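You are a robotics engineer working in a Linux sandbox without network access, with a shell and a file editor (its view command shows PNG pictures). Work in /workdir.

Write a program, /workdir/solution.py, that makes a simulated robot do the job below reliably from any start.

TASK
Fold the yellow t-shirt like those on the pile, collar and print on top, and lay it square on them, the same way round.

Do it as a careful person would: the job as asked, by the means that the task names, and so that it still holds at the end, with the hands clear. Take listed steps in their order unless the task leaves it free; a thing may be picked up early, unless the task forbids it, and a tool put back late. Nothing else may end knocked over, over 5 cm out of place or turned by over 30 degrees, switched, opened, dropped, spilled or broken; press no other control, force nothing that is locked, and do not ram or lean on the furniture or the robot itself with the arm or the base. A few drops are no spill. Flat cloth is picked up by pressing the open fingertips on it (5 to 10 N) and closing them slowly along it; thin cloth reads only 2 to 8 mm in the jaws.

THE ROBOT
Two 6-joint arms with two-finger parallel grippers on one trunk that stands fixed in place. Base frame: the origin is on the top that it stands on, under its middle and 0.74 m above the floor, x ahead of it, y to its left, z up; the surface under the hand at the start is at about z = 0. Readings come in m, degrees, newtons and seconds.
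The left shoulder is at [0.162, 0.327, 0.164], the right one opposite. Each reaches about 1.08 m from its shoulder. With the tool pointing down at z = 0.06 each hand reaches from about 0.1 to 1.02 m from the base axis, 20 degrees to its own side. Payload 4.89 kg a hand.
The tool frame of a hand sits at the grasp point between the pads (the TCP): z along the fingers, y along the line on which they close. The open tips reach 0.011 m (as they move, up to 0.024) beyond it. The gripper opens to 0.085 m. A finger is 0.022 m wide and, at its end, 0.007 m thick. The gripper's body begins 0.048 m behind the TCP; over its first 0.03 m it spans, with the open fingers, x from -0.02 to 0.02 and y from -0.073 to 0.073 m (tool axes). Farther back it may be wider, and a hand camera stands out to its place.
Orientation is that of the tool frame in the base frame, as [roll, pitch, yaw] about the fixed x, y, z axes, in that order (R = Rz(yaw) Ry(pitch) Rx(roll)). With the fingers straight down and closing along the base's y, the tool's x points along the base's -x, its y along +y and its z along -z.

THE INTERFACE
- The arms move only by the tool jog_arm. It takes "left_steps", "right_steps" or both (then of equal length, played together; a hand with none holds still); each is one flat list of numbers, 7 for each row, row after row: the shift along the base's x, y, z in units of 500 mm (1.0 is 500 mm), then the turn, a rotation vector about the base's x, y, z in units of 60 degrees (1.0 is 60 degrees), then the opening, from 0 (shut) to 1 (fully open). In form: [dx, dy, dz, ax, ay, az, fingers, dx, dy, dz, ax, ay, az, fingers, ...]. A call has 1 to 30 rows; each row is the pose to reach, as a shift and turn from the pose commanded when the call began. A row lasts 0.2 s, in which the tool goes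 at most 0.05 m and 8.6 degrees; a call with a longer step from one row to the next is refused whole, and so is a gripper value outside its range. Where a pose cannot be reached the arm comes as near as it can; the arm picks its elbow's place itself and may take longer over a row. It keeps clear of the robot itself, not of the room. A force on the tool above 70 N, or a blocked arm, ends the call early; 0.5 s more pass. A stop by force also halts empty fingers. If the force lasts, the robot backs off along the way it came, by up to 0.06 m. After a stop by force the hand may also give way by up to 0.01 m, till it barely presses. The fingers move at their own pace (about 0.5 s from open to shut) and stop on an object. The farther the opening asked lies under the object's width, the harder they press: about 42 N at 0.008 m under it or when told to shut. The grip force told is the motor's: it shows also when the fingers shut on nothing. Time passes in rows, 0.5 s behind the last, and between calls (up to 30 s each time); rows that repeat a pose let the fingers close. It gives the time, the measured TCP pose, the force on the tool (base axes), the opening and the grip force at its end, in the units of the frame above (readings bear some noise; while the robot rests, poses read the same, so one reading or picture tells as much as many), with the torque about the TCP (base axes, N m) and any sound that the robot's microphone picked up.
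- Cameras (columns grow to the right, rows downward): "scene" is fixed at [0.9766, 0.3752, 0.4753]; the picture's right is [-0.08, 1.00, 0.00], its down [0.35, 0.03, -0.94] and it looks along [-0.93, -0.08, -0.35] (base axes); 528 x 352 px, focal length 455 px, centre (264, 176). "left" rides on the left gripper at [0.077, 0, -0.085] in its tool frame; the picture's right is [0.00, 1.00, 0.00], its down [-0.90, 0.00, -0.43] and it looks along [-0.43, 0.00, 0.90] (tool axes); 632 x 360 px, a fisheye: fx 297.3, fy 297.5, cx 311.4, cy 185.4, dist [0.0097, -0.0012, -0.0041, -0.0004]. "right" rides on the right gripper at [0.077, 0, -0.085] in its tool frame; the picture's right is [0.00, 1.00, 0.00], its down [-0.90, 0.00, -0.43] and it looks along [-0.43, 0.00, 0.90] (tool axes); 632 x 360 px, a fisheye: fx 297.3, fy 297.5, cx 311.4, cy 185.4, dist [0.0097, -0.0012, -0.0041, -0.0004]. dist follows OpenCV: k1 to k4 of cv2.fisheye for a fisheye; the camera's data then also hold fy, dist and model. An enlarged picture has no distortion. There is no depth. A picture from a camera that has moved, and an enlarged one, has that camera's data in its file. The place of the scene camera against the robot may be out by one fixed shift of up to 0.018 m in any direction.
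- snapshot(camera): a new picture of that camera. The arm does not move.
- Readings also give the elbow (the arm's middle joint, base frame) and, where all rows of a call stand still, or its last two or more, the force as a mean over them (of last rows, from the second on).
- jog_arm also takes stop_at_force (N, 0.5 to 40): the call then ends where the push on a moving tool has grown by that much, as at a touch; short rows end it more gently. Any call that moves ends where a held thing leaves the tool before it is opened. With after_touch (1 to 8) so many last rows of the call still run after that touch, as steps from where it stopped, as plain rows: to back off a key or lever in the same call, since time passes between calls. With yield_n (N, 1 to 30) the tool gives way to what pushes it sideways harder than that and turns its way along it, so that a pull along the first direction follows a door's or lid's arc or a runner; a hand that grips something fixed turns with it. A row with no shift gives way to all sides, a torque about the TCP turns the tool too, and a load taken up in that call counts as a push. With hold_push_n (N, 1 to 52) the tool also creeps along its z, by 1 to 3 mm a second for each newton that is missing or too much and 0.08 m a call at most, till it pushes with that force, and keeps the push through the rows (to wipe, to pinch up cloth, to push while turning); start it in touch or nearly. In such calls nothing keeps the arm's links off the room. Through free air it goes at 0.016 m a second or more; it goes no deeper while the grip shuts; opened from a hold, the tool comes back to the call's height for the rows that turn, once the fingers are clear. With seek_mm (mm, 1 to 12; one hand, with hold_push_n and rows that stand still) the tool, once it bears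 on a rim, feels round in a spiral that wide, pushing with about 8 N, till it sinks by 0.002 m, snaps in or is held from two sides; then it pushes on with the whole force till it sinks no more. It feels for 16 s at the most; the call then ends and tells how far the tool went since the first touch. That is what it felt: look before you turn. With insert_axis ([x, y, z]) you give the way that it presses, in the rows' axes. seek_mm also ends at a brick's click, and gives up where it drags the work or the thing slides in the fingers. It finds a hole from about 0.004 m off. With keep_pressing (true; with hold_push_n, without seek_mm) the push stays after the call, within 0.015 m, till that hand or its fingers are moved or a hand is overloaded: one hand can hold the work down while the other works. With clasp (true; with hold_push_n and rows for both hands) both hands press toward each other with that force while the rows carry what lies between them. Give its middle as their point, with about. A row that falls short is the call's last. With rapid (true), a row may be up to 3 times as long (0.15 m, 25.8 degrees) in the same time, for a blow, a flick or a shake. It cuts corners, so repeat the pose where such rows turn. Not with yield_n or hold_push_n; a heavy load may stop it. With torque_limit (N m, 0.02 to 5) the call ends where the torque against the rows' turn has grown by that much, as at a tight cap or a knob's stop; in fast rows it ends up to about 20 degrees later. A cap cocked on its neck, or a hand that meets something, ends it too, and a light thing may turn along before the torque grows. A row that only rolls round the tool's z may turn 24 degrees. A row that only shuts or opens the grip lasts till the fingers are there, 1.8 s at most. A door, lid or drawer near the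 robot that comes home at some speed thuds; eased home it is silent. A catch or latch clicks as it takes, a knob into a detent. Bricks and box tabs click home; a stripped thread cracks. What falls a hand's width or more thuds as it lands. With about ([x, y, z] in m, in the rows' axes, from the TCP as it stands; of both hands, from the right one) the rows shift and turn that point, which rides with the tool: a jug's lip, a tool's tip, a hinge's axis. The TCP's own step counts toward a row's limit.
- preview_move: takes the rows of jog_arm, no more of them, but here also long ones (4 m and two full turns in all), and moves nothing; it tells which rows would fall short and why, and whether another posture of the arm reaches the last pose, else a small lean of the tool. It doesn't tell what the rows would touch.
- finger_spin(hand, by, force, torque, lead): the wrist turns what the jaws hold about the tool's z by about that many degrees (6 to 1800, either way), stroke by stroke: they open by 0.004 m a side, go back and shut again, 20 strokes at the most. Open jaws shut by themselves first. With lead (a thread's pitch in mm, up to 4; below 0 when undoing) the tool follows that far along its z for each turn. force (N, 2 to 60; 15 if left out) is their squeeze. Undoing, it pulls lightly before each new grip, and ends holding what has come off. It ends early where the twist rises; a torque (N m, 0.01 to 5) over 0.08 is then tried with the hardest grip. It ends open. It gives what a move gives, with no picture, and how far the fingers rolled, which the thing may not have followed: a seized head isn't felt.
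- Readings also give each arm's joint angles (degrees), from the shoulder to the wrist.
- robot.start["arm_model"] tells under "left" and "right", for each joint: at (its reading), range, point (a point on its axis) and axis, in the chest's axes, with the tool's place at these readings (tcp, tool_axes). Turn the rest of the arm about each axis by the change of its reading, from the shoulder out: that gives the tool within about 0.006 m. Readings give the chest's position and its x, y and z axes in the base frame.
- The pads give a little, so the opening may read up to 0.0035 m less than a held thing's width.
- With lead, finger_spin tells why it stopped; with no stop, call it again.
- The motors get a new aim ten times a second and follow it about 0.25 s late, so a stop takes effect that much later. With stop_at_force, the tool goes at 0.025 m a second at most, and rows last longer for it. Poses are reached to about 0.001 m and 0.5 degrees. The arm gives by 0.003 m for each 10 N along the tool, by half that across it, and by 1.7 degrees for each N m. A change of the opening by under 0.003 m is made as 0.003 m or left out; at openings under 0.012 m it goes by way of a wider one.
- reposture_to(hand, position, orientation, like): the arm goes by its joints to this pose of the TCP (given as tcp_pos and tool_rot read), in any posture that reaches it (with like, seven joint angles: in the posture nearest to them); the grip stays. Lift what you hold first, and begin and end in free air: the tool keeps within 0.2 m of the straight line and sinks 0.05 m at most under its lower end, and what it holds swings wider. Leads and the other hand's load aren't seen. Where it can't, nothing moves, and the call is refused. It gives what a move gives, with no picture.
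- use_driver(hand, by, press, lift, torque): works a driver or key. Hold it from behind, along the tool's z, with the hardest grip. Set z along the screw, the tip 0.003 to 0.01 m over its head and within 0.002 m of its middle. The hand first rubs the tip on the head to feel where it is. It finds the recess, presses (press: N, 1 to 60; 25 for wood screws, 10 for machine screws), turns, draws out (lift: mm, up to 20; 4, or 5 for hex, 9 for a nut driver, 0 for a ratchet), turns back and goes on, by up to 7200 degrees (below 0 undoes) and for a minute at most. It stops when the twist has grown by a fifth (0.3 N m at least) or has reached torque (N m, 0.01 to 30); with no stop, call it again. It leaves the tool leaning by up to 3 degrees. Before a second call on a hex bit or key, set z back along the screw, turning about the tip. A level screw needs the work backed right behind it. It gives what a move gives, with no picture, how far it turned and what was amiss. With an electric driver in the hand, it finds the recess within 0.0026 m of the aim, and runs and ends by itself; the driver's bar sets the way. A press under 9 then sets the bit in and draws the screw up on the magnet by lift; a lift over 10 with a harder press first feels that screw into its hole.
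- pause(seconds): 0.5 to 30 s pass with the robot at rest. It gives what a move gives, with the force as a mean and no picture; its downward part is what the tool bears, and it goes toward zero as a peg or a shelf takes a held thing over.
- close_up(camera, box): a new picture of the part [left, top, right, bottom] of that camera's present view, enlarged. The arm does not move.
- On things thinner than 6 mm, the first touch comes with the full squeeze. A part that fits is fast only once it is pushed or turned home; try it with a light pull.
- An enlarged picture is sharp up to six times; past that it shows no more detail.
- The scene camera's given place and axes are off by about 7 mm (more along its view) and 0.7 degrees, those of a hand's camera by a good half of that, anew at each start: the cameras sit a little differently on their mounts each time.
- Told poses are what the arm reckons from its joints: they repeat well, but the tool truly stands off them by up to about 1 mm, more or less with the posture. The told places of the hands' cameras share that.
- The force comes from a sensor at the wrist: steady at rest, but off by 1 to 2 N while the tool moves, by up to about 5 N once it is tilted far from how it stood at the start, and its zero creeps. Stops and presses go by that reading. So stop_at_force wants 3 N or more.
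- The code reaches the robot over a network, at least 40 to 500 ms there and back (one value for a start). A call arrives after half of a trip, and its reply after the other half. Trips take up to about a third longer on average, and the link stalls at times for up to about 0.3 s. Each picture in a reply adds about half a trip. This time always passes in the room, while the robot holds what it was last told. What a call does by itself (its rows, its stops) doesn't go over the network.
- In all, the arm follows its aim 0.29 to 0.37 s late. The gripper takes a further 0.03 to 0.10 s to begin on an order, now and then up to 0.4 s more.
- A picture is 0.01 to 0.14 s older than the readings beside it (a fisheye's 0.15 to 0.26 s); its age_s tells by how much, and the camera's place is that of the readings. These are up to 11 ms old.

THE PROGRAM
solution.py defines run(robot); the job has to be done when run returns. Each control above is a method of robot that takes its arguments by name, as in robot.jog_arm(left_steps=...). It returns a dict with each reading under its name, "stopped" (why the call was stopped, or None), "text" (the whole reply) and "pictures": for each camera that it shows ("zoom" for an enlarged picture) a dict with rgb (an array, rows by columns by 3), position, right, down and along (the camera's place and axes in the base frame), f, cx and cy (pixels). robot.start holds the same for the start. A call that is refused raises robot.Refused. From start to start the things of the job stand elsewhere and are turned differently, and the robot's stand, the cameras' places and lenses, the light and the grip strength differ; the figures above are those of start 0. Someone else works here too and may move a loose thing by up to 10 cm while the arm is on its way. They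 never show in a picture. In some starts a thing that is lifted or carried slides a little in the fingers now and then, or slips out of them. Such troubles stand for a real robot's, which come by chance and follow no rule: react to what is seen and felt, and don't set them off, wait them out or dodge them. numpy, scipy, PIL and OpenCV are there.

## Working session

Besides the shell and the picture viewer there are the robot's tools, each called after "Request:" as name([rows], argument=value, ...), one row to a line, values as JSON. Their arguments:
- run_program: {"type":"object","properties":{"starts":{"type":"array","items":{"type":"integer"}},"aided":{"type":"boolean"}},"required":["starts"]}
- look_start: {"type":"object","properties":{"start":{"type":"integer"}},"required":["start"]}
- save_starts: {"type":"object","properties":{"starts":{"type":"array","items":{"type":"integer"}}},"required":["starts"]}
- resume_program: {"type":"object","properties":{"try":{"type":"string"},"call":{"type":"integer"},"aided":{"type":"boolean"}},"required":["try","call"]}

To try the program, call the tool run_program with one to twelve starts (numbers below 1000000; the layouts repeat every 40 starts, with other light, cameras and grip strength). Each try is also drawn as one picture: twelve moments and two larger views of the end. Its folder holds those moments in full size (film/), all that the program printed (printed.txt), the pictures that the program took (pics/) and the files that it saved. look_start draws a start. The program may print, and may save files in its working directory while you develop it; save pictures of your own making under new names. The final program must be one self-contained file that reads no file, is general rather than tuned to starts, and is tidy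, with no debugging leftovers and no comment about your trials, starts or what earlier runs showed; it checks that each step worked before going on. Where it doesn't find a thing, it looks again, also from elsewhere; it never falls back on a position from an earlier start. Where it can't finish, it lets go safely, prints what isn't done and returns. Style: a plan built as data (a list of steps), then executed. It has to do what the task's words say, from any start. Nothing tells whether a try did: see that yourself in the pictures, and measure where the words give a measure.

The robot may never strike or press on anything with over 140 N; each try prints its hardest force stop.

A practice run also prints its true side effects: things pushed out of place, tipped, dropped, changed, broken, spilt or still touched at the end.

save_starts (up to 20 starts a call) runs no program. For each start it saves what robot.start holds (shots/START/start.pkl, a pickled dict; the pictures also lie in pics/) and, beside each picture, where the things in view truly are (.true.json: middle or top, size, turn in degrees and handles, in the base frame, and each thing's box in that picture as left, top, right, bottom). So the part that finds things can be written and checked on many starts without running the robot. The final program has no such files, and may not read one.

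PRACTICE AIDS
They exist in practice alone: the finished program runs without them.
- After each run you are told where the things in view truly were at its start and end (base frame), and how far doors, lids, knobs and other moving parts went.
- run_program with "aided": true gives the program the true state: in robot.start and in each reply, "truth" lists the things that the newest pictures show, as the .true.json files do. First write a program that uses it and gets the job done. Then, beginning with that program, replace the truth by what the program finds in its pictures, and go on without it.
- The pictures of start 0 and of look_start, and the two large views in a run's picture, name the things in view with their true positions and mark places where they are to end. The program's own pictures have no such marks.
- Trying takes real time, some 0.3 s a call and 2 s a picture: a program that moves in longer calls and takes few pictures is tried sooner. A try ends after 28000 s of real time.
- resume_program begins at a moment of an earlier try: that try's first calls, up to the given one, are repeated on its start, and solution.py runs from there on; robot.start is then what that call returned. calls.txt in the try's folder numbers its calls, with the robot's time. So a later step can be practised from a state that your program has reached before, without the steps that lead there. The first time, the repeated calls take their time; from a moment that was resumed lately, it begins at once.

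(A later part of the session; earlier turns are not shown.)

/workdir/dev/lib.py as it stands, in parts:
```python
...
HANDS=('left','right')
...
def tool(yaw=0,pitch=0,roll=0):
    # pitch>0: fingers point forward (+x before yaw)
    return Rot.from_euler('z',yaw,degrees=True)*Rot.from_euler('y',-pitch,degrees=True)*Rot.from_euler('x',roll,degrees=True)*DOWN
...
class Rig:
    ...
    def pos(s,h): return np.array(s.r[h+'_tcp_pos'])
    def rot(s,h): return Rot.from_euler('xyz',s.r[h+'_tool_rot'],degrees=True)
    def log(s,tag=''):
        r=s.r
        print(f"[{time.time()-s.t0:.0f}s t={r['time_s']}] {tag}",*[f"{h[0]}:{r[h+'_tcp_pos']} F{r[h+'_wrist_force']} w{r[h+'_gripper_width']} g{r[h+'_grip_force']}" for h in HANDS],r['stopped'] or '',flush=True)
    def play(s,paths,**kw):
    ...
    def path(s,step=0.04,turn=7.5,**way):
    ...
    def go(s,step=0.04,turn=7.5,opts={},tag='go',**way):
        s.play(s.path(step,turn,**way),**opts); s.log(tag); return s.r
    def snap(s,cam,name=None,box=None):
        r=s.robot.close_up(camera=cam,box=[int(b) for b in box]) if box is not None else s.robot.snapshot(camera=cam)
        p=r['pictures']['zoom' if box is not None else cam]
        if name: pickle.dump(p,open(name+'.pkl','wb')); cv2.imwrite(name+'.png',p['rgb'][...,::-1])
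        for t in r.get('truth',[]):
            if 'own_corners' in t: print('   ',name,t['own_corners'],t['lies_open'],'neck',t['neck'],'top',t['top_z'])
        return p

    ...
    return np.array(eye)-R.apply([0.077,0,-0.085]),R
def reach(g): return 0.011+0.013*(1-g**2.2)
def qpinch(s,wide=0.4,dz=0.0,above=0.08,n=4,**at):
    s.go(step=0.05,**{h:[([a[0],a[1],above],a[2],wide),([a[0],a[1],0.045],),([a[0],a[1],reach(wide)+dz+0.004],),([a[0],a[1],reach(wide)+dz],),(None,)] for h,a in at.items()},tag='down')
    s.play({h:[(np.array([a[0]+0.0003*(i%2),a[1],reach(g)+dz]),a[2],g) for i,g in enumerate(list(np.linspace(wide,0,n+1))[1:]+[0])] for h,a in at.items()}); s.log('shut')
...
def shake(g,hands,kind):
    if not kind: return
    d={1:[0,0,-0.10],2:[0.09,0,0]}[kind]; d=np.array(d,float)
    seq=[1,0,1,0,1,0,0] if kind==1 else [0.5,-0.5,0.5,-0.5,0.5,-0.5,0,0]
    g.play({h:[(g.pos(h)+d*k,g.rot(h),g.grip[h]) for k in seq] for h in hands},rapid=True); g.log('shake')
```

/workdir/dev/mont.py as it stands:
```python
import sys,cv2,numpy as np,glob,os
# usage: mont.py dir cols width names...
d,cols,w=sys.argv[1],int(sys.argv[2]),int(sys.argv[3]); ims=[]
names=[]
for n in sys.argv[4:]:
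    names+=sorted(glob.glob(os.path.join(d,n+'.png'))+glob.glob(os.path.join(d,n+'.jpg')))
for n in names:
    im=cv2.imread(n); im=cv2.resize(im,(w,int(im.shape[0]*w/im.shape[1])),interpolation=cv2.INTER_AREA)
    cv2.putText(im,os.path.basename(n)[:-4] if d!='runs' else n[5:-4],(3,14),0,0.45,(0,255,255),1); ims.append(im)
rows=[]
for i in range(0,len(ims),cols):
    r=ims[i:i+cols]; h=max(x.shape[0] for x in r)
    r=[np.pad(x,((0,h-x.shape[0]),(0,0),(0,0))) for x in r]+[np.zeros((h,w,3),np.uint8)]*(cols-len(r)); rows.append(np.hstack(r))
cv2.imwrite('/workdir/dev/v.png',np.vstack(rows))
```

```bash
cd /workdir; grep -E "cal|down|shut" runs/008_start0/log.txt | cut -c1-200; tail -3 runs/008_start120/log.txt; cut -c1-210 runs/008_start400/log.txt | head -40; python3 dev/mont.py runs 5 370 "008_start*/o?"
```

```text
[4s t=5.7] cal 1 l:[0.4088, 0.6038, 0.3193] F[0.1, -0.1, 0.0] w0.0853 g0.1 r:[0.3498, -0.1498, 0.01] F[0.2, -0.1, 0.4] w0.0853 g0.1 
[9s t=11.2] cal 0.75 l:[0.4088, 0.6038, 0.3193] F[0.0, -0.3, 0.1] w0.0853 g0.0 r:[0.3505, -0.1494, 0.0171] F[0.6, -0.1, 0.7] w0.0644 g0.4 
[13s t=16.1] cal 0.5 l:[0.4088, 0.6038, 0.3194] F[0.0, -0.2, 0.2] w0.0853 g0.1 r:[0.3504, -0.1496, 0.0217] F[0.2, -0.3, 0.6] w0.042 g0.3 
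[17s t=20.8] cal 0.25 l:[0.4088, 0.6038, 0.3194] F[-0.1, 0.1, 0.1] w0.0853 g0.1 r:[0.3506, -0.15, 0.0236] F[0.3, 0.4, 0.6] w0.0212 g0.1 
[21s t=25.7] cal 0 l:[0.4088, 0.6038, 0.3194] F[-0.1, 0.1, 0.0] w0.0853 g0.1 r:[0.3507, -0.15, 0.0235] F[-0.1, -0.2, 0.4] w0.0 g32.1 
[27s t=33.1] down l:[0.1781, 0.255, 0.1364] F[-0.3, 0.1, 0.5] w0.0513 g0.0 r:[0.4001, -0.2994, 0.4004] F[0.0, 0.0, -0.5] w0.0 g31.0 
[1s t=2.2] go l:[0.3662, 0.5281, 0.2577] F[0.2, -0.3, 0.1] w0.0853 g0.1 r:[0.399, -0.2995, 0.3999] F[0.4, 0.3, -0.1] w0.0853 g0.1 
[3s t=4.5] go l:[0.2316, 0.2805, 0.1997] F[0.3, 0.0, -0.3] w0.0853 g0.1 r:[0.3993, -0.2999, 0.3997] F[-0.2, 0.1, -0.6] w0.0853 g0.1 
[3s t=6.0] down l:[0.2323, 0.2796, 0.0932] F[-0.4, 0.0, 0.5] w0.0341 g0.0 r:[0.3996, -0.3003, 0.4] F[-0.2, 0.4, -0.2] w0.0853 g0.1 
[1s t=1.3] go l:[0.4002, 0.55, 0.3997] F[0.1, -0.7, -0.8] w0.0851 g0.1 r:[0.4748, 0.0211, 0.321] F[0.2, 0.1, -0.3] w0.0851 g0.1 
[2s t=3.5] go l:[0.4002, 0.5496, 0.4] F[0.1, -0.9, -1.0] w0.0851 g0.1 r:[0.3448, 0.0943, 0.1996] F[0.5, -0.3, -0.1] w0.0851 g0.1 
[9s t=5.9] down l:[0.4002, 0.5496, 0.4] F[0.3, -0.8, -0.8] w0.0851 g0.1 r:[0.3459, 0.0961, 0.0259] F[-0.5, -0.2, 8.6] w0.0343 g0.9 
[28s t=8.9] shut l:[0.4002, 0.5496, 0.4001] F[0.0, -0.7, -0.7] w0.0851 g0.0 r:[0.3461, 0.0959, 0.0266] F[1.4, 1.2, 14.9] w0.0035 g38.0 
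[47s t=12.6] go l:[0.4197, 0.3704, 0.4195] F[0.8, 0.9, -0.9] w0.0423 g0.0 r:[0.3579, 0.0184, 0.5939] F[0.0, -0.3, -1.2] w0.0035 g37.6 
[60s t=15.2] shake l:[0.4192, 0.37, 0.4197] F[0.9, 0.8, -0.8] w0.0423 g0.0 r:[0.3581, 0.018, 0.5943] F[-0.5, -0.3, -0.2] w0.0035 g38.2 
    None [[0.273, 0.036, 0.167], [0.301, -0.003, 0.195], [0.382, 0.05, 0.379], [0.368, -0.04, 0.321]] 0.11 neck [0.363, 0.011, 0.55] top 0.583
[77s t=18.9] go l:[0.4208, 0.0401, 0.4197] F[1.0, 0.9, -0.4] w0.0423 g0.1 r:[0.3596, -0.359, 0.2202] F[0.1, 0.5, 0.7] w0.0035 g38.0 
    p0 [[0.268, -0.141, 0.002], [0.293, -0.195, 0.001], [0.375, -0.324, 0.006], [0.342, -0.333, 0.001]] 0.23 neck [0.365, -0.366, 0.175] top 0.208
tip [ 0.31133333 -0.12446667] 10.955014907708403
[93s t=22.3] go l:[0.3135, -0.1365, 0.1208] F[0.7, -0.3, 0.0] w0.0423 g0.2 r:[0.3598, -0.3591, 0.2199] F[0.1, 0.5, 0.1] w0.0035 g38.0 
[104s t=24.3] down l:[0.3144, -0.1395, 0.026] F[-0.4, -1.8, 11.7] w0.0437 g2.9 r:[0.3598, -0.3591, 0.22] F[0.2, 0.3, 0.3] w0.0035 g37.3 
[151s t=31.9] shut l:[0.315, -0.1387, 0.0288] F[-0.5, -3.7, 21.4] w0.0077 g18.2 r:[0.3597, -0.3591, 0.2201] F[0.0, 0.1, 0.4] w0.0035 g38.0 
[166s t=34.3] go l:[0.3582, -0.0765, 0.3392] F[0.2, -0.1, -1.3] w0.0063 g14.7 r:[0.3605, -0.3304, 0.1495] F[0.1, 0.0, 0.3] w0.0032 g38.0 
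[174s t=36.6] go l:[0.3582, -0.0765, 0.34] F[-0.2, 0.0, -1.1] w0.0063 g14.7 r:[0.3605, -0.3304, 0.1495] F[-0.5, -0.2, 0.2] w0.0511 g0.0 
[183s t=38.9] go l:[0.3601, -0.1508, 0.5409] F[0.3, 0.1, -0.9] w0.0063 g14.9 r:[0.3899, -0.4943, 0.3598] F[-0.7, 0.4, -0.4] w0.0469 g0.0 
[187s t=40.1] shake l:[0.3704, -0.1494, 0.5392] F[-0.3, 0.0, -0.7] w0.0063 g14.6 r:[0.3899, -0.4945, 0.36] F[-0.8, 0.6, -0.5] w0.0469 g0.1 
    None [[0.362, -0.127, 0.498], [0.439, -0.106, 0.346], [0.39, -0.122, 0.12], [0.278, -0.147, 0.206]] 0.12 neck [0.377, -0.19, 0.143] top 0.535
[202s t=43.9] go l:[0.3602, 0.2005, 0.2202] F[0.4, -0.3, 0.2] w0.0063 g14.9 r:[0.4199, -0.1998, 0.42] F[-0.7, -0.3, -0.6] w0.0427 g0.0 
    p1 [[0.352, 0.219, 0.178], [0.41, 0.249, 0.026], [0.389, 0.009, 0.001], [0.27, 0.066, 0.001]] 0.28 neck [0.379, -0.045, 0.005] top 0.217
tip [ 0.37       -0.09184615] -17.494490761502902
[214s t=46.9] go l:[0.3598, 0.2001, 0.22] F[-0.2, -0.3, -0.1] w0.0063 g15.3 r:[0.3742, -0.0804, 0.1209] F[0.7, -0.9, 0.2] w0.0427 g0.1 
[221s t=48.9] down l:[0.3598, 0.2002, 0.22] F[-0.1, -0.5, 0.2] w0.0063 g14.8 r:[0.3742, -0.0779, 0.0242] F[-0.7, 0.8, 10.5] w0.0437 g2.0 
[237s t=52.1] shut l:[0.3598, 0.2002, 0.2201] F[-0.3, -0.5, -0.2] w0.0063 g14.4 r:[0.3753, -0.0793, 0.0265] F[2.6, 1.6, 15.0] w0.0032 g37.6 
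[249s t=54.6] go l:[0.3603, 0.17, 0.1498] F[0.3, -0.4, 0.1] w0.0063 g14.8 r:[0.3586, -0.0813, 0.3432] F[-0.5, 0.2, -0.8] w0.0032 g38.0 
[256s t=56.6] go l:[0.3603, 0.1701, 0.1498] F[0.2, -0.1, 0.1] w0.0508 g0.1 r:[0.3585, -0.0812, 0.3436] F[0.0, 0.4, -1.0] w0.0032 g37.7 
[266s t=59.2] go l:[0.4198, 0.3702, 0.4197] F[0.5, 1.1, -1.3] w0.0427 g0.1 r:[0.3595, 0.02, 0.6001] F[0.0, -0.2, -1.3] w0.0032 g37.9 
[279s t=62.1] shake l:[0.4199, 0.37, 0.4202] F[1.0, 0.5, -0.6] w0.0427 g0.2 r:[0.3598, 0.02, 0.6] F[-0.2, -0.6, 0.1] w0.0032 g37.2 
    None [[0.358, 0.088, 0.147], [0.314, 0.024, 0.17], [0.388, -0.033, 0.412], [0.309, -0.036, 0.317]] 0.11 neck [0.342, 0.007, 0.569] top 0.595
[294s t=65.8] go l:[0.4199, 0.0395, 0.4194] F[1.0, 1.4, -0.9] w0.0427 g0.0 r:[0.3596, -0.3601, 0.2206] F[0.0, 0.1, 0.4] w0.0032 g38.1 
    p2 [[0.345, -0.067, 0.005], [0.298, -0.162, 0.002], [0.378, -0.415, 0.032], [0.299, -0.329, 0.001]] 0.23 neck [0.346, -0.369, 0.19] top 0.216
tip [ 0.33894737 -0.078     ] -8.076083086489405
[305s t=68.9] go l:[0.3376, -0.0902, 0.1207] F[0.2, 0.0, 0.4] w0.0427 g0.0 r:[0.3597, -0.3604, 0.2202] F[-0.6, 0.1, 0.3] w0.0032 g37.7 
[312s t=70.9] down l:[0.3367, -0.092, 0.0243] F[-0.7, 0.7, 7.8] w0.043 g1.1 r:[0.3597, -0.3604, 0.2202] F[-0.3, 0.5, 0.6] w0.0032 g38.0 
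[325s t=73.5] shut l:[0.3379, -0.0916, 0.0264] F[0.7, -2.0, 12.7] w0.0028 g25.8 r:[0.3597, -0.3603, 0.2202] F[-0.2, 0.6, 0.3] w0.0032 g37.8 
[335s t=76.0] go l:[0.3592, -0.0784, 0.3438] F[-0.1, -0.2, -0.6] w0.0028 g25.2 r:[0.36, -0.3297, 0.1497] F[-0.1, 0.0, 0.4] w0.0032 g37.6 
[343s t=78.2] go l:[0.3591, -0.0785, 0.344] F[-0.2, 0.1, -0.8] w0.0028 g24.8 r:[0.36, -0.3297, 0.1496] F[0.3, -0.1, 0.2] w0.0508 g0.1 
[351s t=80.5] go l:[0.3596, -0.1509, 0.5432] F[0.7, 0.0, -0.7] w0.0028 g25.2 r:[0.3905, -0.4952, 0.3604] F[-0.7, -0.1, -0.3] w0.0469 g0.0 
[355s t=81.7] shake l:[0.3705, -0.1493, 0.5413] F[-0.5, 0.0, -0.5] w0.0028 g25.1 r:[0.3903, -0.495, 0.3603] F[-1.1, 0.6, -0.4] w0.0469 g0.0 
    None [[0.375, -0.146, 0.514], [0.382, -0.219, 0.257], [0.4, -0.119, 0.025], [0.421, -0.092, 0.21]] 0.12 neck [0.278, -0.161, 0.104] top 0.529
```

View /workdir/dev/v.png

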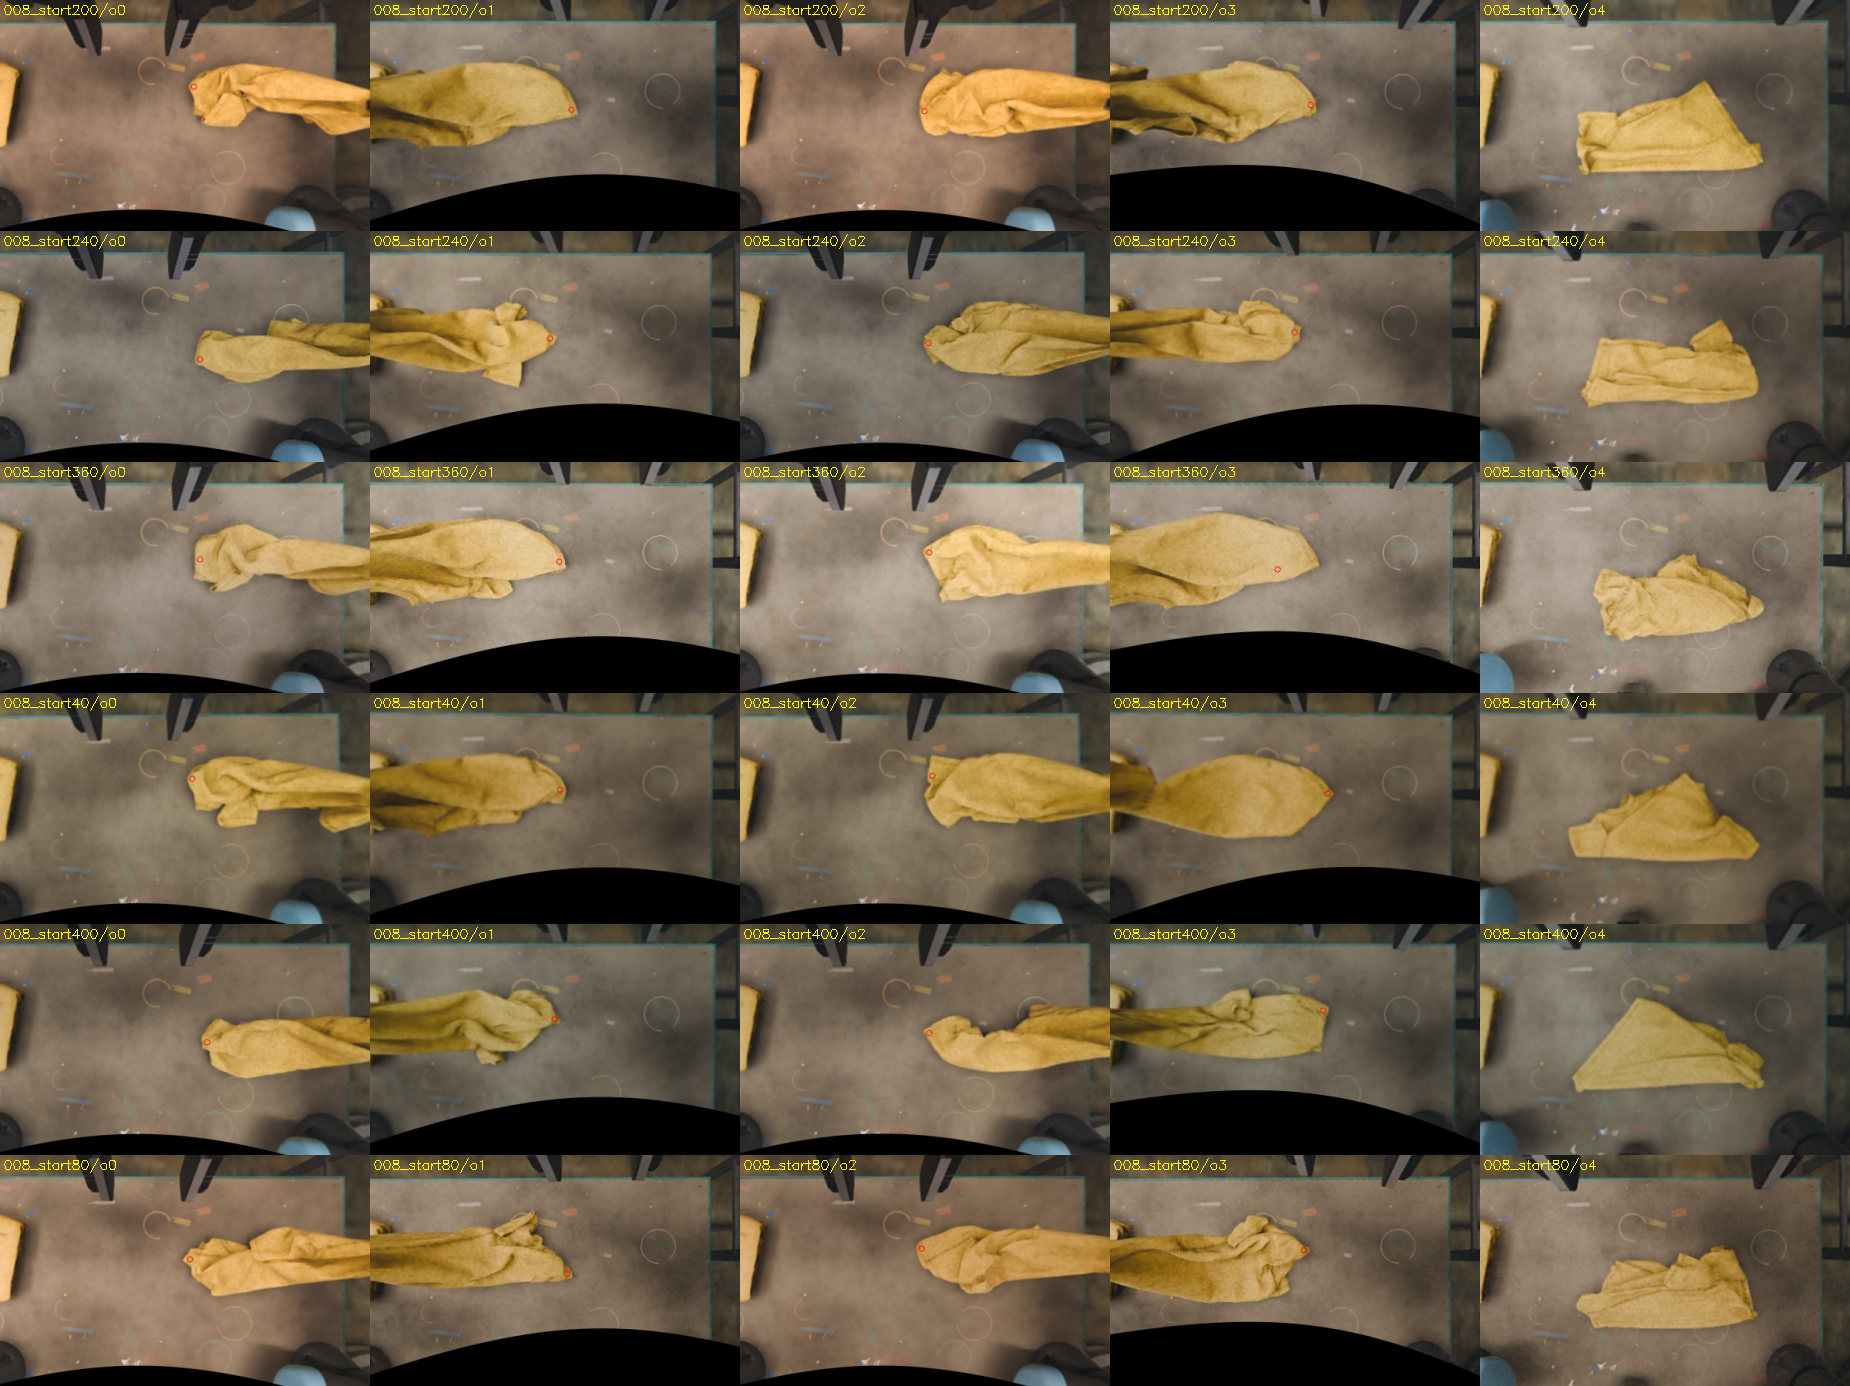

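```bash
cd /workdir; python3 - <<'E'
s=open('dev/lib.py').read()
s=s.replace("""r['stopped'] or '',flush=True)""","""(r['stopped'] or '')[:70],*[l for l in r['text'].split('\\n') if 'reach' in l or 'sound' in l or 'hear' in l],flush=True)""")
s=s.replace("def reach(g): return 0.011+0.013*(1-g**2.2)","def reach(g): return float(np.interp(g,[0,0.25,0.5,0.75,1],[0.0238,0.0238,0.022,0.0174,0.0102]))")
open('dev/lib.py','w').write(s)
E
cat > solution.py <<'E'
import sys,os; sys.path.insert(0,'/workdir/dev')
from lib import *
def run(robot):
    g=Rig(robot)
    A=np.array([0.207,0.157]); B=np.array([0.406,-0.016]); e=(B-A)/np.linalg.norm(B-A); n=np.array([e[1],-e[0]])
    a=A+e*0.018+n*0.011; b=B-e*0.018+n*0.011; yaw=np.degrees(np.arctan2(n[1],n[0]))-90+180
    print(n,yaw)
    g.go(right=[([0.40,-0.05,0.3],tool(0,-25))]); g.snap('right','z0',[130,20,500,260])
    g.go(step=0.05,left=[([*a,0.15],tool(yaw))],right=[([*b,0.15],tool(yaw))])
    qpinch(g,wide=0.45,dz=0.001,left=(*a,tool(yaw)),right=(*b,tool(yaw)))
    d=np.linalg.norm(a-b)/2
    g.go(step=0.05,left=[([*a,0.2],),([0.4,0.14,0.52],tool(-90))],right=[([*b,0.2],),([0.4,-0.14,0.52],tool(-90))])
    g.snap('scene','z1')
    shake(g,HANDS,2); g.snap('scene','z2')
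    g.go(step=0.05,left=[([0.6,0.14,0.45],),([0.14,0.14,0.04],)],right=[([0.6,-0.14,0.45],),([0.14,-0.14,0.04],)])
    g.go(left=[(None,None,0.5),(None,),(None,),([0.14,0.14,0.12],)],right=[(None,None,0.5),(None,),(None,),([0.14,-0.14,0.12],)])
    g.go(step=0.05,left=[([0.42,0.3,0.35],tool(0))],right=[([0.42,0.0,0.5],tool(0,-22),1)])
    pic=g.snap('right','end'); g.snap('right','z3',[150,20,480,330])
E
```

```text
(no output)
```

Request:
resume_program(try="runs/008_start400", call=48, aided=true)

```text
start 400: the program ran to its end; ended at 142 s after 14 calls; force stops 0; side effects: none; picture: runs/009_start400/film.png
truly, at the start (base frame, m): yellow painting t-shirt middle [0.287, 0.199, 0.026], its own corners (two of the hem, then the upper outer ends) [[0.268, 0.201, 0.001], [0.316, 0.155, 0.001], [0.347, 0.127, 0.005], [0.203, 0.252, 0.001]], the middle of its top edge [0.319, 0.089, 0.001], 24% lying open; folded yellow t-shirt middle [0.354, 0.438, 0.031], turned 78.0 degrees; folded yellow t-shirt middle [0.358, 0.449, 0.01], turned 75.0 degrees
truly, at the end (base frame, m): yellow painting t-shirt middle [0.304, -0.013, 0.007], its own corners (two of the hem, then the upper outer ends) [[0.158, 0.154, 0.009], [0.169, -0.135, 0.006], [0.377, -0.223, 0.001], [0.376, 0.167, 0.001]], the middle of its top edge [0.495, -0.015, 0.002], 77% lying open; folded yellow t-shirt middle [0.354, 0.438, 0.031], turned 78.0 degrees; folded yellow t-shirt middle [0.358, 0.449, 0.01], turned 75.0 degrees
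[-0.65608482 -0.75468716] -41.00195790079661
[1s t=109.4] go l:[0.4194, 0.4, 0.4499] F[-0.1, -0.5, -0.9] w0.0508 g0.0 r:[0.4001, -0.0504, 0.3] F[-1.1, 0.8, -0.3] w0.0851 g0.1 
    z0 [[0.207, 0.157, 0.002], [0.406, -0.016, 0.002], [0.252, -0.325, 0.002], [0.338, -0.031, 0.001]] 0.49 neck [0.293, -0.253, 0.004] top 0.047
[4s t=112.9] go l:[0.2131, 0.1374, 0.1504] F[0.3, -0.4, 0.8] w0.0508 g0.0 r:[0.3848, -0.0122, 0.1502] F[0.1, -0.1, 0.4] w0.0851 g0.0 
[9s t=115.1] down l:[0.2138, 0.1363, 0.026] F[-1.7, 0.4, 9.2] w0.0388 g1.4 r:[0.3856, -0.0127, 0.0249] F[-0.8, -0.8, 5.4] w0.0381 g0.8 
[43s t=122.3] shut l:[0.214, 0.1368, 0.0281] F[1.7, -1.2, 10.2] w0.0035 g31.9 r:[0.3861, -0.0121, 0.0262] F[-2.7, -0.2, 13.0] w0.0059 g5.5 
[60s t=125.7] go l:[0.399, 0.1378, 0.5133] F[-0.1, -9.5, -0.5] w0.0035 g32.5 r:[0.3982, -0.138, 0.5167] F[0.0, 9.4, -0.3] w0.0032 g37.3 
    z1 [[0.402, 0.166, 0.487], [0.41, -0.149, 0.484], [0.411, -0.189, 0.168], [0.417, 0.154, 0.176]] 0.12 neck [0.401, -0.031, 0.122] top 0.508
[76s t=128.9] shake l:[0.3997, 0.1374, 0.5139] F[-0.2, -8.8, -0.2] w0.0035 g32.0 r:[0.398, -0.1376, 0.5175] F[-0.2, 9.1, -0.7] w0.0032 g37.9 
    z2 [[0.402, 0.166, 0.487], [0.41, -0.149, 0.485], [0.404, -0.189, 0.167], [0.428, 0.139, 0.173]] 0.11 neck [0.411, -0.032, 0.122] top 0.509
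[104s t=134.0] go l:[0.1404, 0.14, 0.0413] F[0.2, -10.4, 0.4] w0.0035 g32.4 r:[0.1418, -0.1393, 0.0412] F[0.5, 11.0, 0.2] w0.0032 g38.3 
[116s t=136.9] go l:[0.1397, 0.1431, 0.119] F[-0.6, 0.0, 0.1] w0.0427 g0.0 r:[0.1391, -0.1438, 0.1178] F[0.1, 0.0, -0.3] w0.0423 g0.0 
[120s t=140.6] go l:[0.4195, 0.3, 0.3497] F[-0.8, 0.0, -0.2] w0.0423 g0.1 r:[0.4199, 0.0004, 0.5002] F[-2.0, 0.1, -0.8] w0.0851 g0.0 
    end [[0.158, 0.154, 0.009], [0.169, -0.135, 0.006], [0.377, -0.223, 0.001], [0.376, 0.167, 0.001]] 0.77 neck [0.495, -0.015, 0.002] top 0.037
    z3 [[0.158, 0.154, 0.009], [0.169, -0.135, 0.006], [0.377, -0.223, 0.001], [0.376, 0.167, 0.001]] 0.77 neck [0.495, -0.015, 0.002] top 0.037
```

```bash
cd /workdir; python3 dev/mont.py runs/009_start400 2 800 z0 z1 z2 z3
```

```text
(no output)
```

View /workdir/dev/v.png

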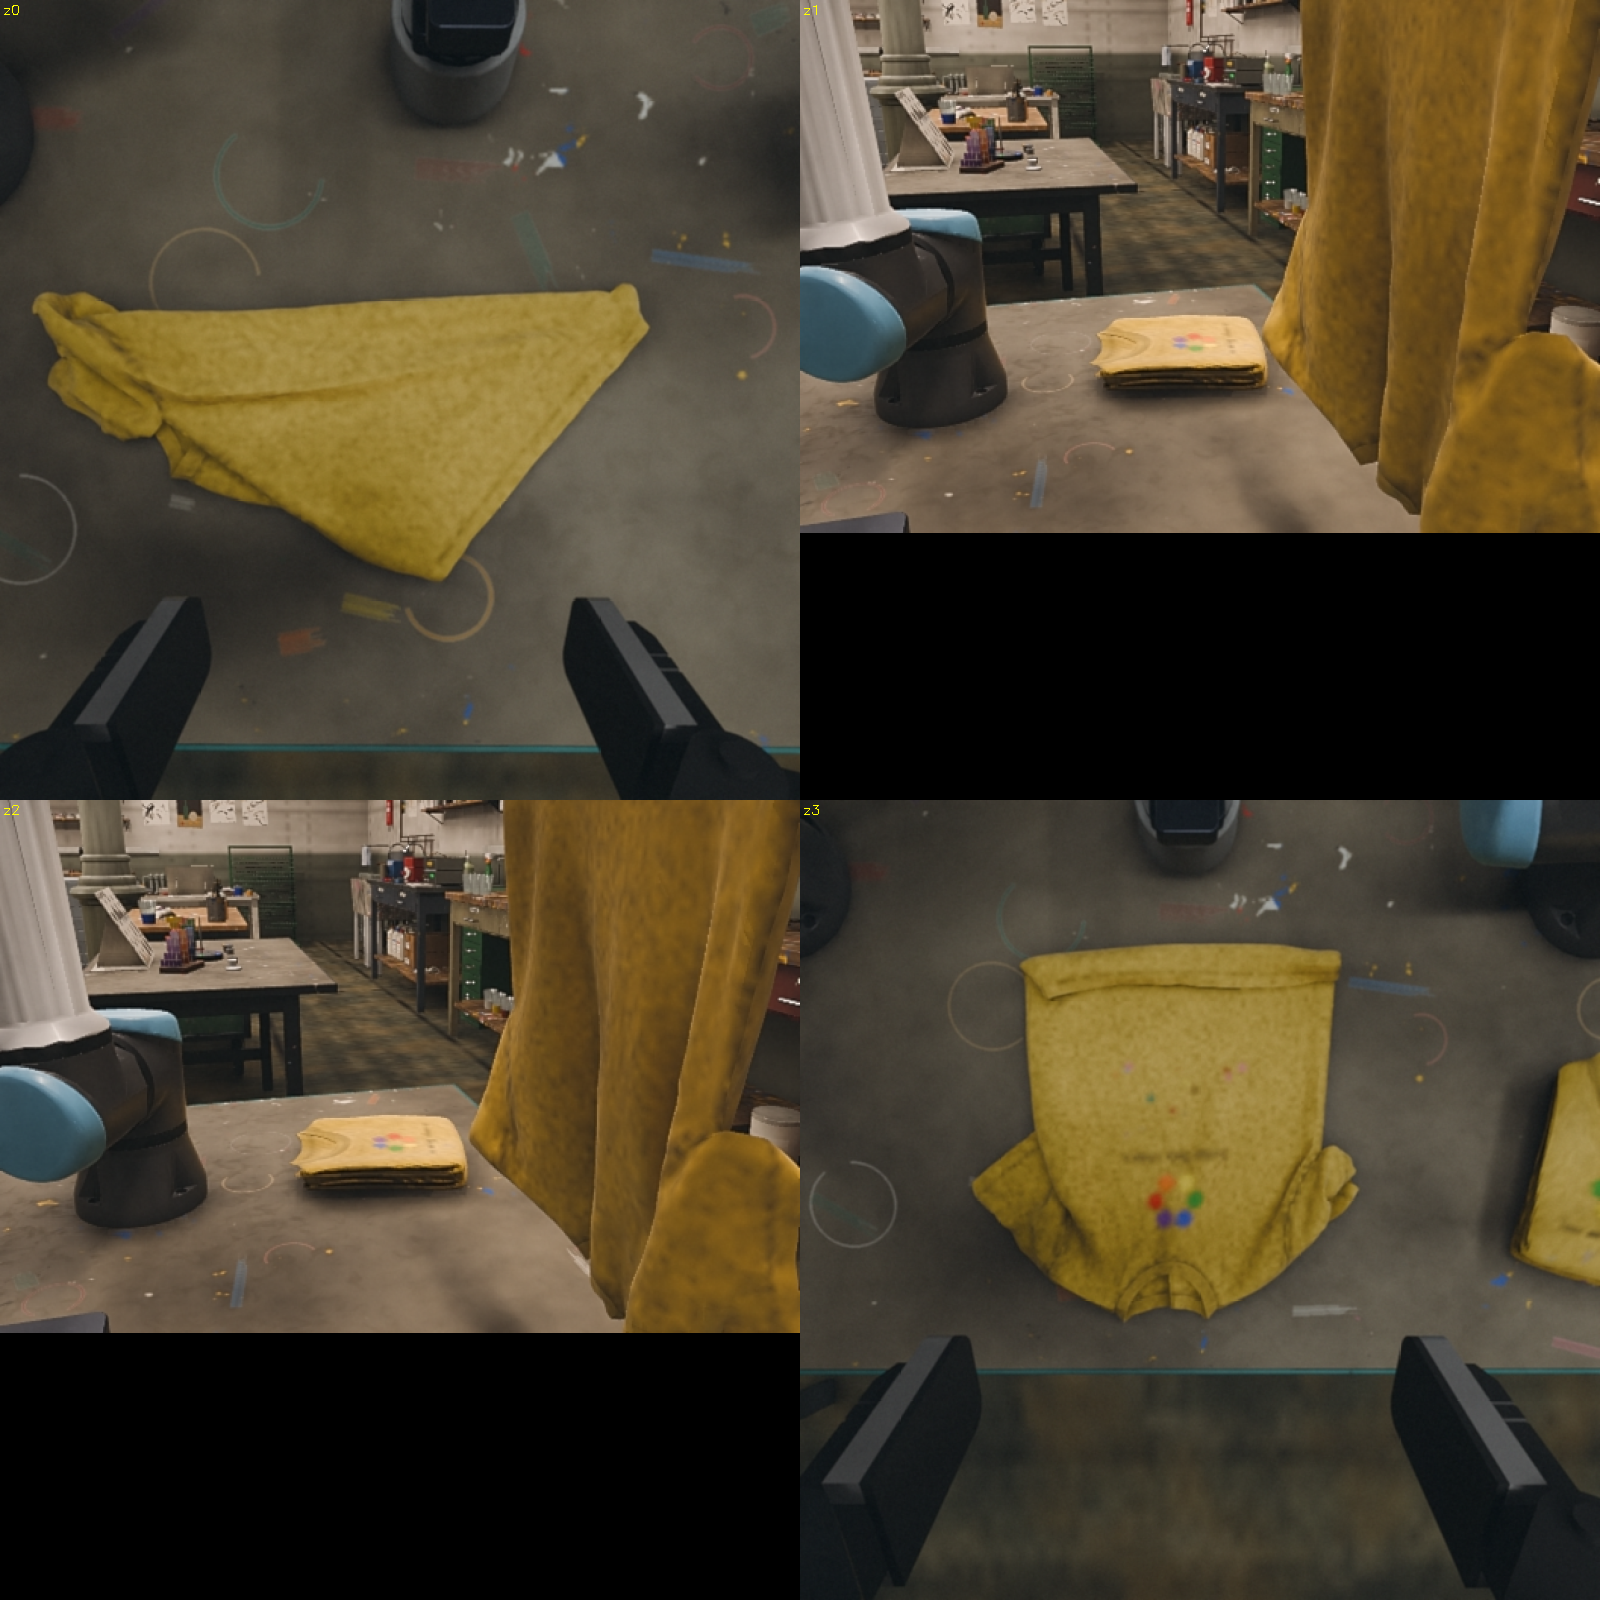

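```bash
cd /workdir; cat > solution.py <<'E'
import sys,os; sys.path.insert(0,'/workdir/dev')
from lib import *
def run(robot):
    k=int(os.getcwd().split('start')[-1]); rng=np.random.default_rng(k)
    g=Rig(robot); g.log=lambda *a:None; out=[]
    for rep in range(8):
        g.go(step=0.05,**{h:[([rng.uniform(0.25,0.55),s*rng.uniform(0.1,0.6),rng.uniform(0.2,0.5)],tool(rng.uniform(-70,70)))] for h,s in (('left',1),('right',-1))})
        for i in range(40):
            h=HANDS[i%2]; s=1 if h=='left' else -1
            P=np.array([rng.uniform(0.0,0.45),s*rng.uniform(-0.5,0.55),rng.choice([0.025,rng.uniform(0.03,0.55)])]); R=tool(rng.uniform(-130,130),rng.choice([0,rng.uniform(-40,40)]),rng.choice([0,rng.uniform(-40,40)]))
            P0,R0=g.pos(h),g.rot(h); gr=rng.choice([0,0.5])
            try: r=robot.preview_move(**{h+'_steps':[float(v) for v in list((P-P0)/0.5)+list(np.degrees((R*R0.inv()).as_rotvec())/60)+[gr]]})
            except robot.Refused as e: r={'text':'refused '+str(e)}
            out.append(({x:(g.pos(x),g.rot(x).as_matrix(),g.r[x+'_joint angles']) for x in HANDS},h,P,R.as_matrix(),gr,r['text']))
    pickle.dump(out,open('prev.pkl','wb'))
E
```

```text
(no output)
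```

Request:
run_program(starts=[1,3,4,5])

```text
start 1: the program ran to its end; ended at 43 s after 328 calls; force stops 0; side effects: none; picture: runs/010_start1/film.png
truly, at the start (base frame, m): yellow painting t-shirt middle [0.43, 0.046, 0.026], its own corners (two of the hem, then the upper outer ends) [[0.412, 0.041, 0.001], [0.474, 0.016, 0.001], [0.514, 0.001, 0.005], [0.333, 0.064, 0.001]], the middle of its top edge [0.501, -0.044, 0.001], 24% lying open; folded yellow t-shirt middle [0.329, 0.319, 0.031], turned 122.0 degrees; folded yellow t-shirt middle [0.327, 0.331, 0.01], turned 119.0 degrees
truly, at the end (base frame, m): yellow painting t-shirt middle [0.43, 0.046, 0.026], its own corners (two of the hem, then the upper outer ends) [[0.412, 0.041, 0.001], [0.474, 0.016, 0.001], [0.514, 0.001, 0.005], [0.333, 0.064, 0.001]], the middle of its top edge [0.501, -0.044, 0.001], 24% lying open; folded yellow t-shirt middle [0.329, 0.319, 0.031], turned 122.0 degrees; folded yellow t-shirt middle [0.327, 0.331, 0.01], turned 119.0 degrees

start 3: the program ran to its end; ended at 61 s after 328 calls; force stops 0; side effects: none; picture: runs/010_start3/film.png
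truly, at the start (base frame, m): yellow painting t-shirt middle [0.335, -0.006, 0.026], its own corners (two of the hem, then the upper outer ends) [[0.317, -0.001, 0.001], [0.354, -0.056, 0.001], [0.379, -0.091, 0.005], [0.264, 0.063, 0.001]], the middle of its top edge [0.343, -0.121, 0.001], 24% lying open; folded yellow t-shirt middle [0.313, 0.291, 0.031], turned 122.0 degrees; folded yellow t-shirt middle [0.311, 0.302, 0.01], turned 119.0 degrees
truly, at the end (base frame, m): yellow painting t-shirt middle [0.335, -0.006, 0.026], its own corners (two of the hem, then the upper outer ends) [[0.317, -0.001, 0.001], [0.354, -0.056, 0.001], [0.379, -0.091, 0.005], [0.264, 0.063, 0.001]], the middle of its top edge [0.343, -0.121, 0.001], 24% lying open; folded yellow t-shirt middle [0.313, 0.291, 0.031], turned 122.0 degrees; folded yellow t-shirt middle [0.311, 0.302, 0.01], turned 119.0 degrees

start 4: the program ran to its end; ended at 139 s after 328 calls; force stops 0; side effects: none; picture: runs/010_start4/film.png
truly, at the start (base frame, m): yellow painting t-shirt middle [0.406, 0.05, 0.026], its own corners (two of the hem, then the upper outer ends) [[0.387, 0.047, 0.001], [0.444, 0.013, 0.001], [0.481, -0.009, 0.005], [0.313, 0.083, 0.001]], the middle of its top edge [0.461, -0.051, 0.001], 24% lying open; folded yellow t-shirt middle [0.374, 0.312, 0.031], turned 94.0 degrees; folded yellow t-shirt middle [0.372, 0.318, 0.01], turned 91.0 degrees
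truly, at the end (base frame, m): yellow painting t-shirt middle [0.406, 0.05, 0.026], its own corners (two of the hem, then the upper outer ends) [[0.387, 0.047, 0.001], [0.444, 0.013, 0.001], [0.481, -0.009, 0.005], [0.313, 0.083, 0.001]], the middle of its top edge [0.461, -0.051, 0.001], 24% lying open; folded yellow t-shirt middle [0.374, 0.312, 0.031], turned 94.0 degrees; folded yellow t-shirt middle [0.372, 0.318, 0.01], turned 91.0 degrees

start 5: the program ran to its end; ended at 58 s after 328 calls; force stops 0; side effects: none; picture: runs/010_start5/film.png
truly, at the start (base frame, m): yellow painting t-shirt middle [0.386, -0.103, 0.026], its own corners (two of the hem, then the upper outer ends) [[0.368, -0.107, 0.001], [0.428, -0.136, 0.001], [0.467, -0.153, 0.005], [0.29, -0.08, 0.001]], the middle of its top edge [0.452, -0.197, 0.001], 24% lying open; folded yellow t-shirt middle [0.329, 0.267, 0.031], turned 82.0 degrees; folded yellow t-shirt middle [0.332, 0.281, 0.01], turned 79.0 degrees
truly, at the end (base frame, m): yellow painting t-shirt middle [0.386, -0.103, 0.026], its own corners (two of the hem, then the upper outer ends) [[0.368, -0.107, 0.001], [0.428, -0.136, 0.001], [0.467, -0.153, 0.005], [0.29, -0.08, 0.001]], the middle of its top edge [0.452, -0.197, 0.001], 24% lying open; folded yellow t-shirt middle [0.329, 0.267, 0.031], turned 82.0 degrees; folded yellow t-shirt middle [0.332, 0.281, 0.01], turned 79.0 degrees
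```

```bash
cd /workdir; cat > dev/t2.py <<'E'
import pickle,glob,re,collections
D=sum([pickle.load(open(f,'rb')) for f in glob.glob('runs/010_*/prev.pkl')],[])
c=collections.Counter(re.sub(r'[\d.]+','#',d[-1]).replace('left','H').replace('right','H') for d in D)
for k,v in c.most_common(): print(v,k[:330])
E
python3 dev/t2.py
```

```text
618 every row is in reach
158 H hand would fall short: row # (row #: the arm would meet the other arm; short by # m and # degrees; no clear posture reaches the last pose from here)
121 H hand would fall short: row # (row #: the arm would meet the robot's body; short by # m and # degrees; no clear posture reaches the last pose from here)
39 H hand would fall short: row # (row #: the arm would meet the robot's body; short by # m and # degrees; another posture of the arm reaches the last pose)
35 H hand would fall short: row # (row #: the arm would meet the robot's body; short by # m and # degrees; no clear posture reaches the last pose from here; it does with the tool turned by [-#, #, #] degrees about the base axes)
34 H hand would fall short: row # (row #: the arm would meet the robot's body; short by # m and # degrees; no clear posture reaches the last pose from here; it does with the tool turned by [#, #, #] degrees about the base axes)
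33 H hand would fall short: row # (row #: joint # at its end (# is at the shoulder); short by # m and # degrees; no clear posture reaches the last pose from here)
23 H hand would fall short: row # (row #: the arm would meet the other arm; short by # m and # degrees; no clear posture reaches the last pose from here; it does with the tool turned by [-#, #, #] degrees about the base axes)
20 H hand would fall short: row # (row #: the arm would meet the robot's body; short by # m and # degrees; no clear posture reaches the last pose from here; it does with the tool turned by [-#, #, -#] degrees about the base axes)
20 H hand would fall short: row # (row #: joint # at its end (# is at the shoulder); short by # m and # degrees; another posture of the arm reaches the last pose)
18 H hand would fall short: row # (row #: the arm would meet the other arm; short by # m and # degrees; no clear posture reaches the last pose from here; it does with the tool turned by [-#, -#, #] degrees about the base axes)
16 H hand would fall short: row # (row #: the arm would meet the robot's body; short by # m and # degrees; no clear posture reaches the last pose from here; it does with the tool turned by [-#, -#, #] degrees about the base axes)
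15 H hand would fall short: row # (row #: the arm would meet the other arm; short by # m and # degrees; another posture of the arm reaches the last pose)
13 H hand would fall short: row # (row #: the arm would meet the robot's body; short by # m and # degrees; no clear posture reaches the last pose from here; it does with the tool turned by [#, #, -#] degrees about the base axes)
12 H hand would fall short: row # (row #: the arm would meet the other arm; short by # m and # degrees; no clear posture reaches the last pose from here; it does with the tool turned by [#, #, #] degrees about the base axes)
10 H hand would fall short: row # (row #: the arm would meet the other arm; short by # m and # degrees; no clear posture reaches the last pose from here; it does with the tool turned by [#, -#, #] degrees about the base axes)
10 H hand would fall short: row # (row #: the arm would meet the robot's body; short by # m and # degrees; no clear posture reaches the last pose from here; it does with the tool turned by [#, -#, #] degrees about the base axes)
9 H hand would fall short: row # (row #: the arm would meet the robot's body; short by # m and # degrees; no clear posture reaches the last pose from here; it does with the tool turned by [-#, -#, -#] degrees about the base axes)
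9 H hand would fall short: row # (row #: the arm would meet the other arm; short by # m and # degrees; no clear posture reaches the last pose from here; it does with the tool turned by [#, #, -#] degrees about the base axes)
9 H hand would fall short: row # (row #: the arm would meet the other arm; short by # m and # degrees; no clear posture reaches the last pose from here; it does with the tool turned by [-#, #, -#] degrees about the base axes)
7 H hand would fall short: row # (row #: the arm would meet the other arm; short by # m and # degrees; no clear posture reaches the last pose from here; it does with the tool turned by [-#, -#, -#] degrees about the base axes)
7 H hand would fall short: row # (row #: joint # at its end (# is at the shoulder); short by # m and # degrees; no clear posture reaches the last pose from here; it does with the tool turned by [#, #, -#] degrees about the base axes)
6 H hand would fall short: row # (row #: the arm can't take that pose from this posture; short by # m and # degrees; no clear posture reaches the last pose from here)
6 H hand would fall short: row # (row #: joint # at its end (# is at the shoulder); short by # m and # degrees; no clear posture reaches the last pose from here; it does with the tool turned by [#, -#, #] degrees about the base axes)
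5 H hand would fall short: row # (row #: joint # at its end (# is at the shoulder); short by # m and # degrees; no clear posture reaches the last pose from here; it does with the tool turned by [#, #, #] degrees about the base axes)
5 H hand would fall short: row # (row #: joint # at its end (# is at the shoulder); short by # m and # degrees; no clear posture reaches the last pose from here; it does with the tool turned by [-#, -#, #] degrees about the base axes)
4 H hand would fall short: row # (row #: the arm would meet the other arm; short by # m and # degrees; no clear posture reaches the last pose from here; it does with the tool turned by [#, -#, -#] degrees about the base axes)
3 H hand would fall short: row # (row #: the arm can't take that pose from this posture; short by # m and # degrees; no clear posture reaches the last pose from here; it does with the tool turned by [-#, #, #] degrees about the base axes)
2 H hand would fall short: row # (row #: the arm is stretched; short by # m and # degrees; no clear posture reaches the last pose from here)
2 H hand would fall short: row # (row #: the arm can't take that pose from this posture; short by # m and # degrees; no clear posture reaches the last pose from here; it does with the tool turned by [#, -#, #] degrees about the base axes)
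2 H hand would fall short: row # (row #: the arm would meet the robot's body; short by # m and # degrees; no clear posture reaches the last pose from here; it does with the tool turned by [#, -#, -#] degrees about the base axes)
2 H hand would fall short: row # (row #: joint # at its end (# is at the shoulder); short by # m and # degrees; no clear posture reaches the last pose from here; it does with the tool turned by [-#, -#, -#] degrees about the base axes)
2 H hand would fall short: row # (row #: the arm can't take that pose from this posture; short by # m and # degrees; no clear posture reaches the last pose from here; it does with the tool turned by [#, #, #] degrees about the base axes)
1 H hand would fall short: row # (row #: the arm can't take that pose from this posture; short by # m and # degrees; no clear posture reaches the last pose from here; it does with the tool turned by [-#, #, -#] degrees about the base axes)
1 H hand would fall short: row # (row #: the arm can't take that pose from this posture; short by # m and # degrees; no clear posture reaches the last pose from here; it does with the tool turned by [-#, -#, -#] degrees about the base axes)
1 H hand would fall short: row # (row #: joint # at its end (# is at the shoulder); short by # m and # degrees; no clear posture reaches the last pose from here; it does with the tool turned by [-#, #, #] degrees about the base axes)
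1 H hand would fall short: row # (row #: the arm can't take that pose from this posture; short by # m and # degrees; no clear posture reaches the last pose from here; it does with the tool turned by [-#, -#, #] degrees about the base axes)
1 H hand would fall short: row # (row #: joint # at its end (# is at the shoulder); short by # m and # degrees; no clear posture reaches the last pose from here; it does with the tool turned by [-#, #, -#] degrees about the base axes)
```

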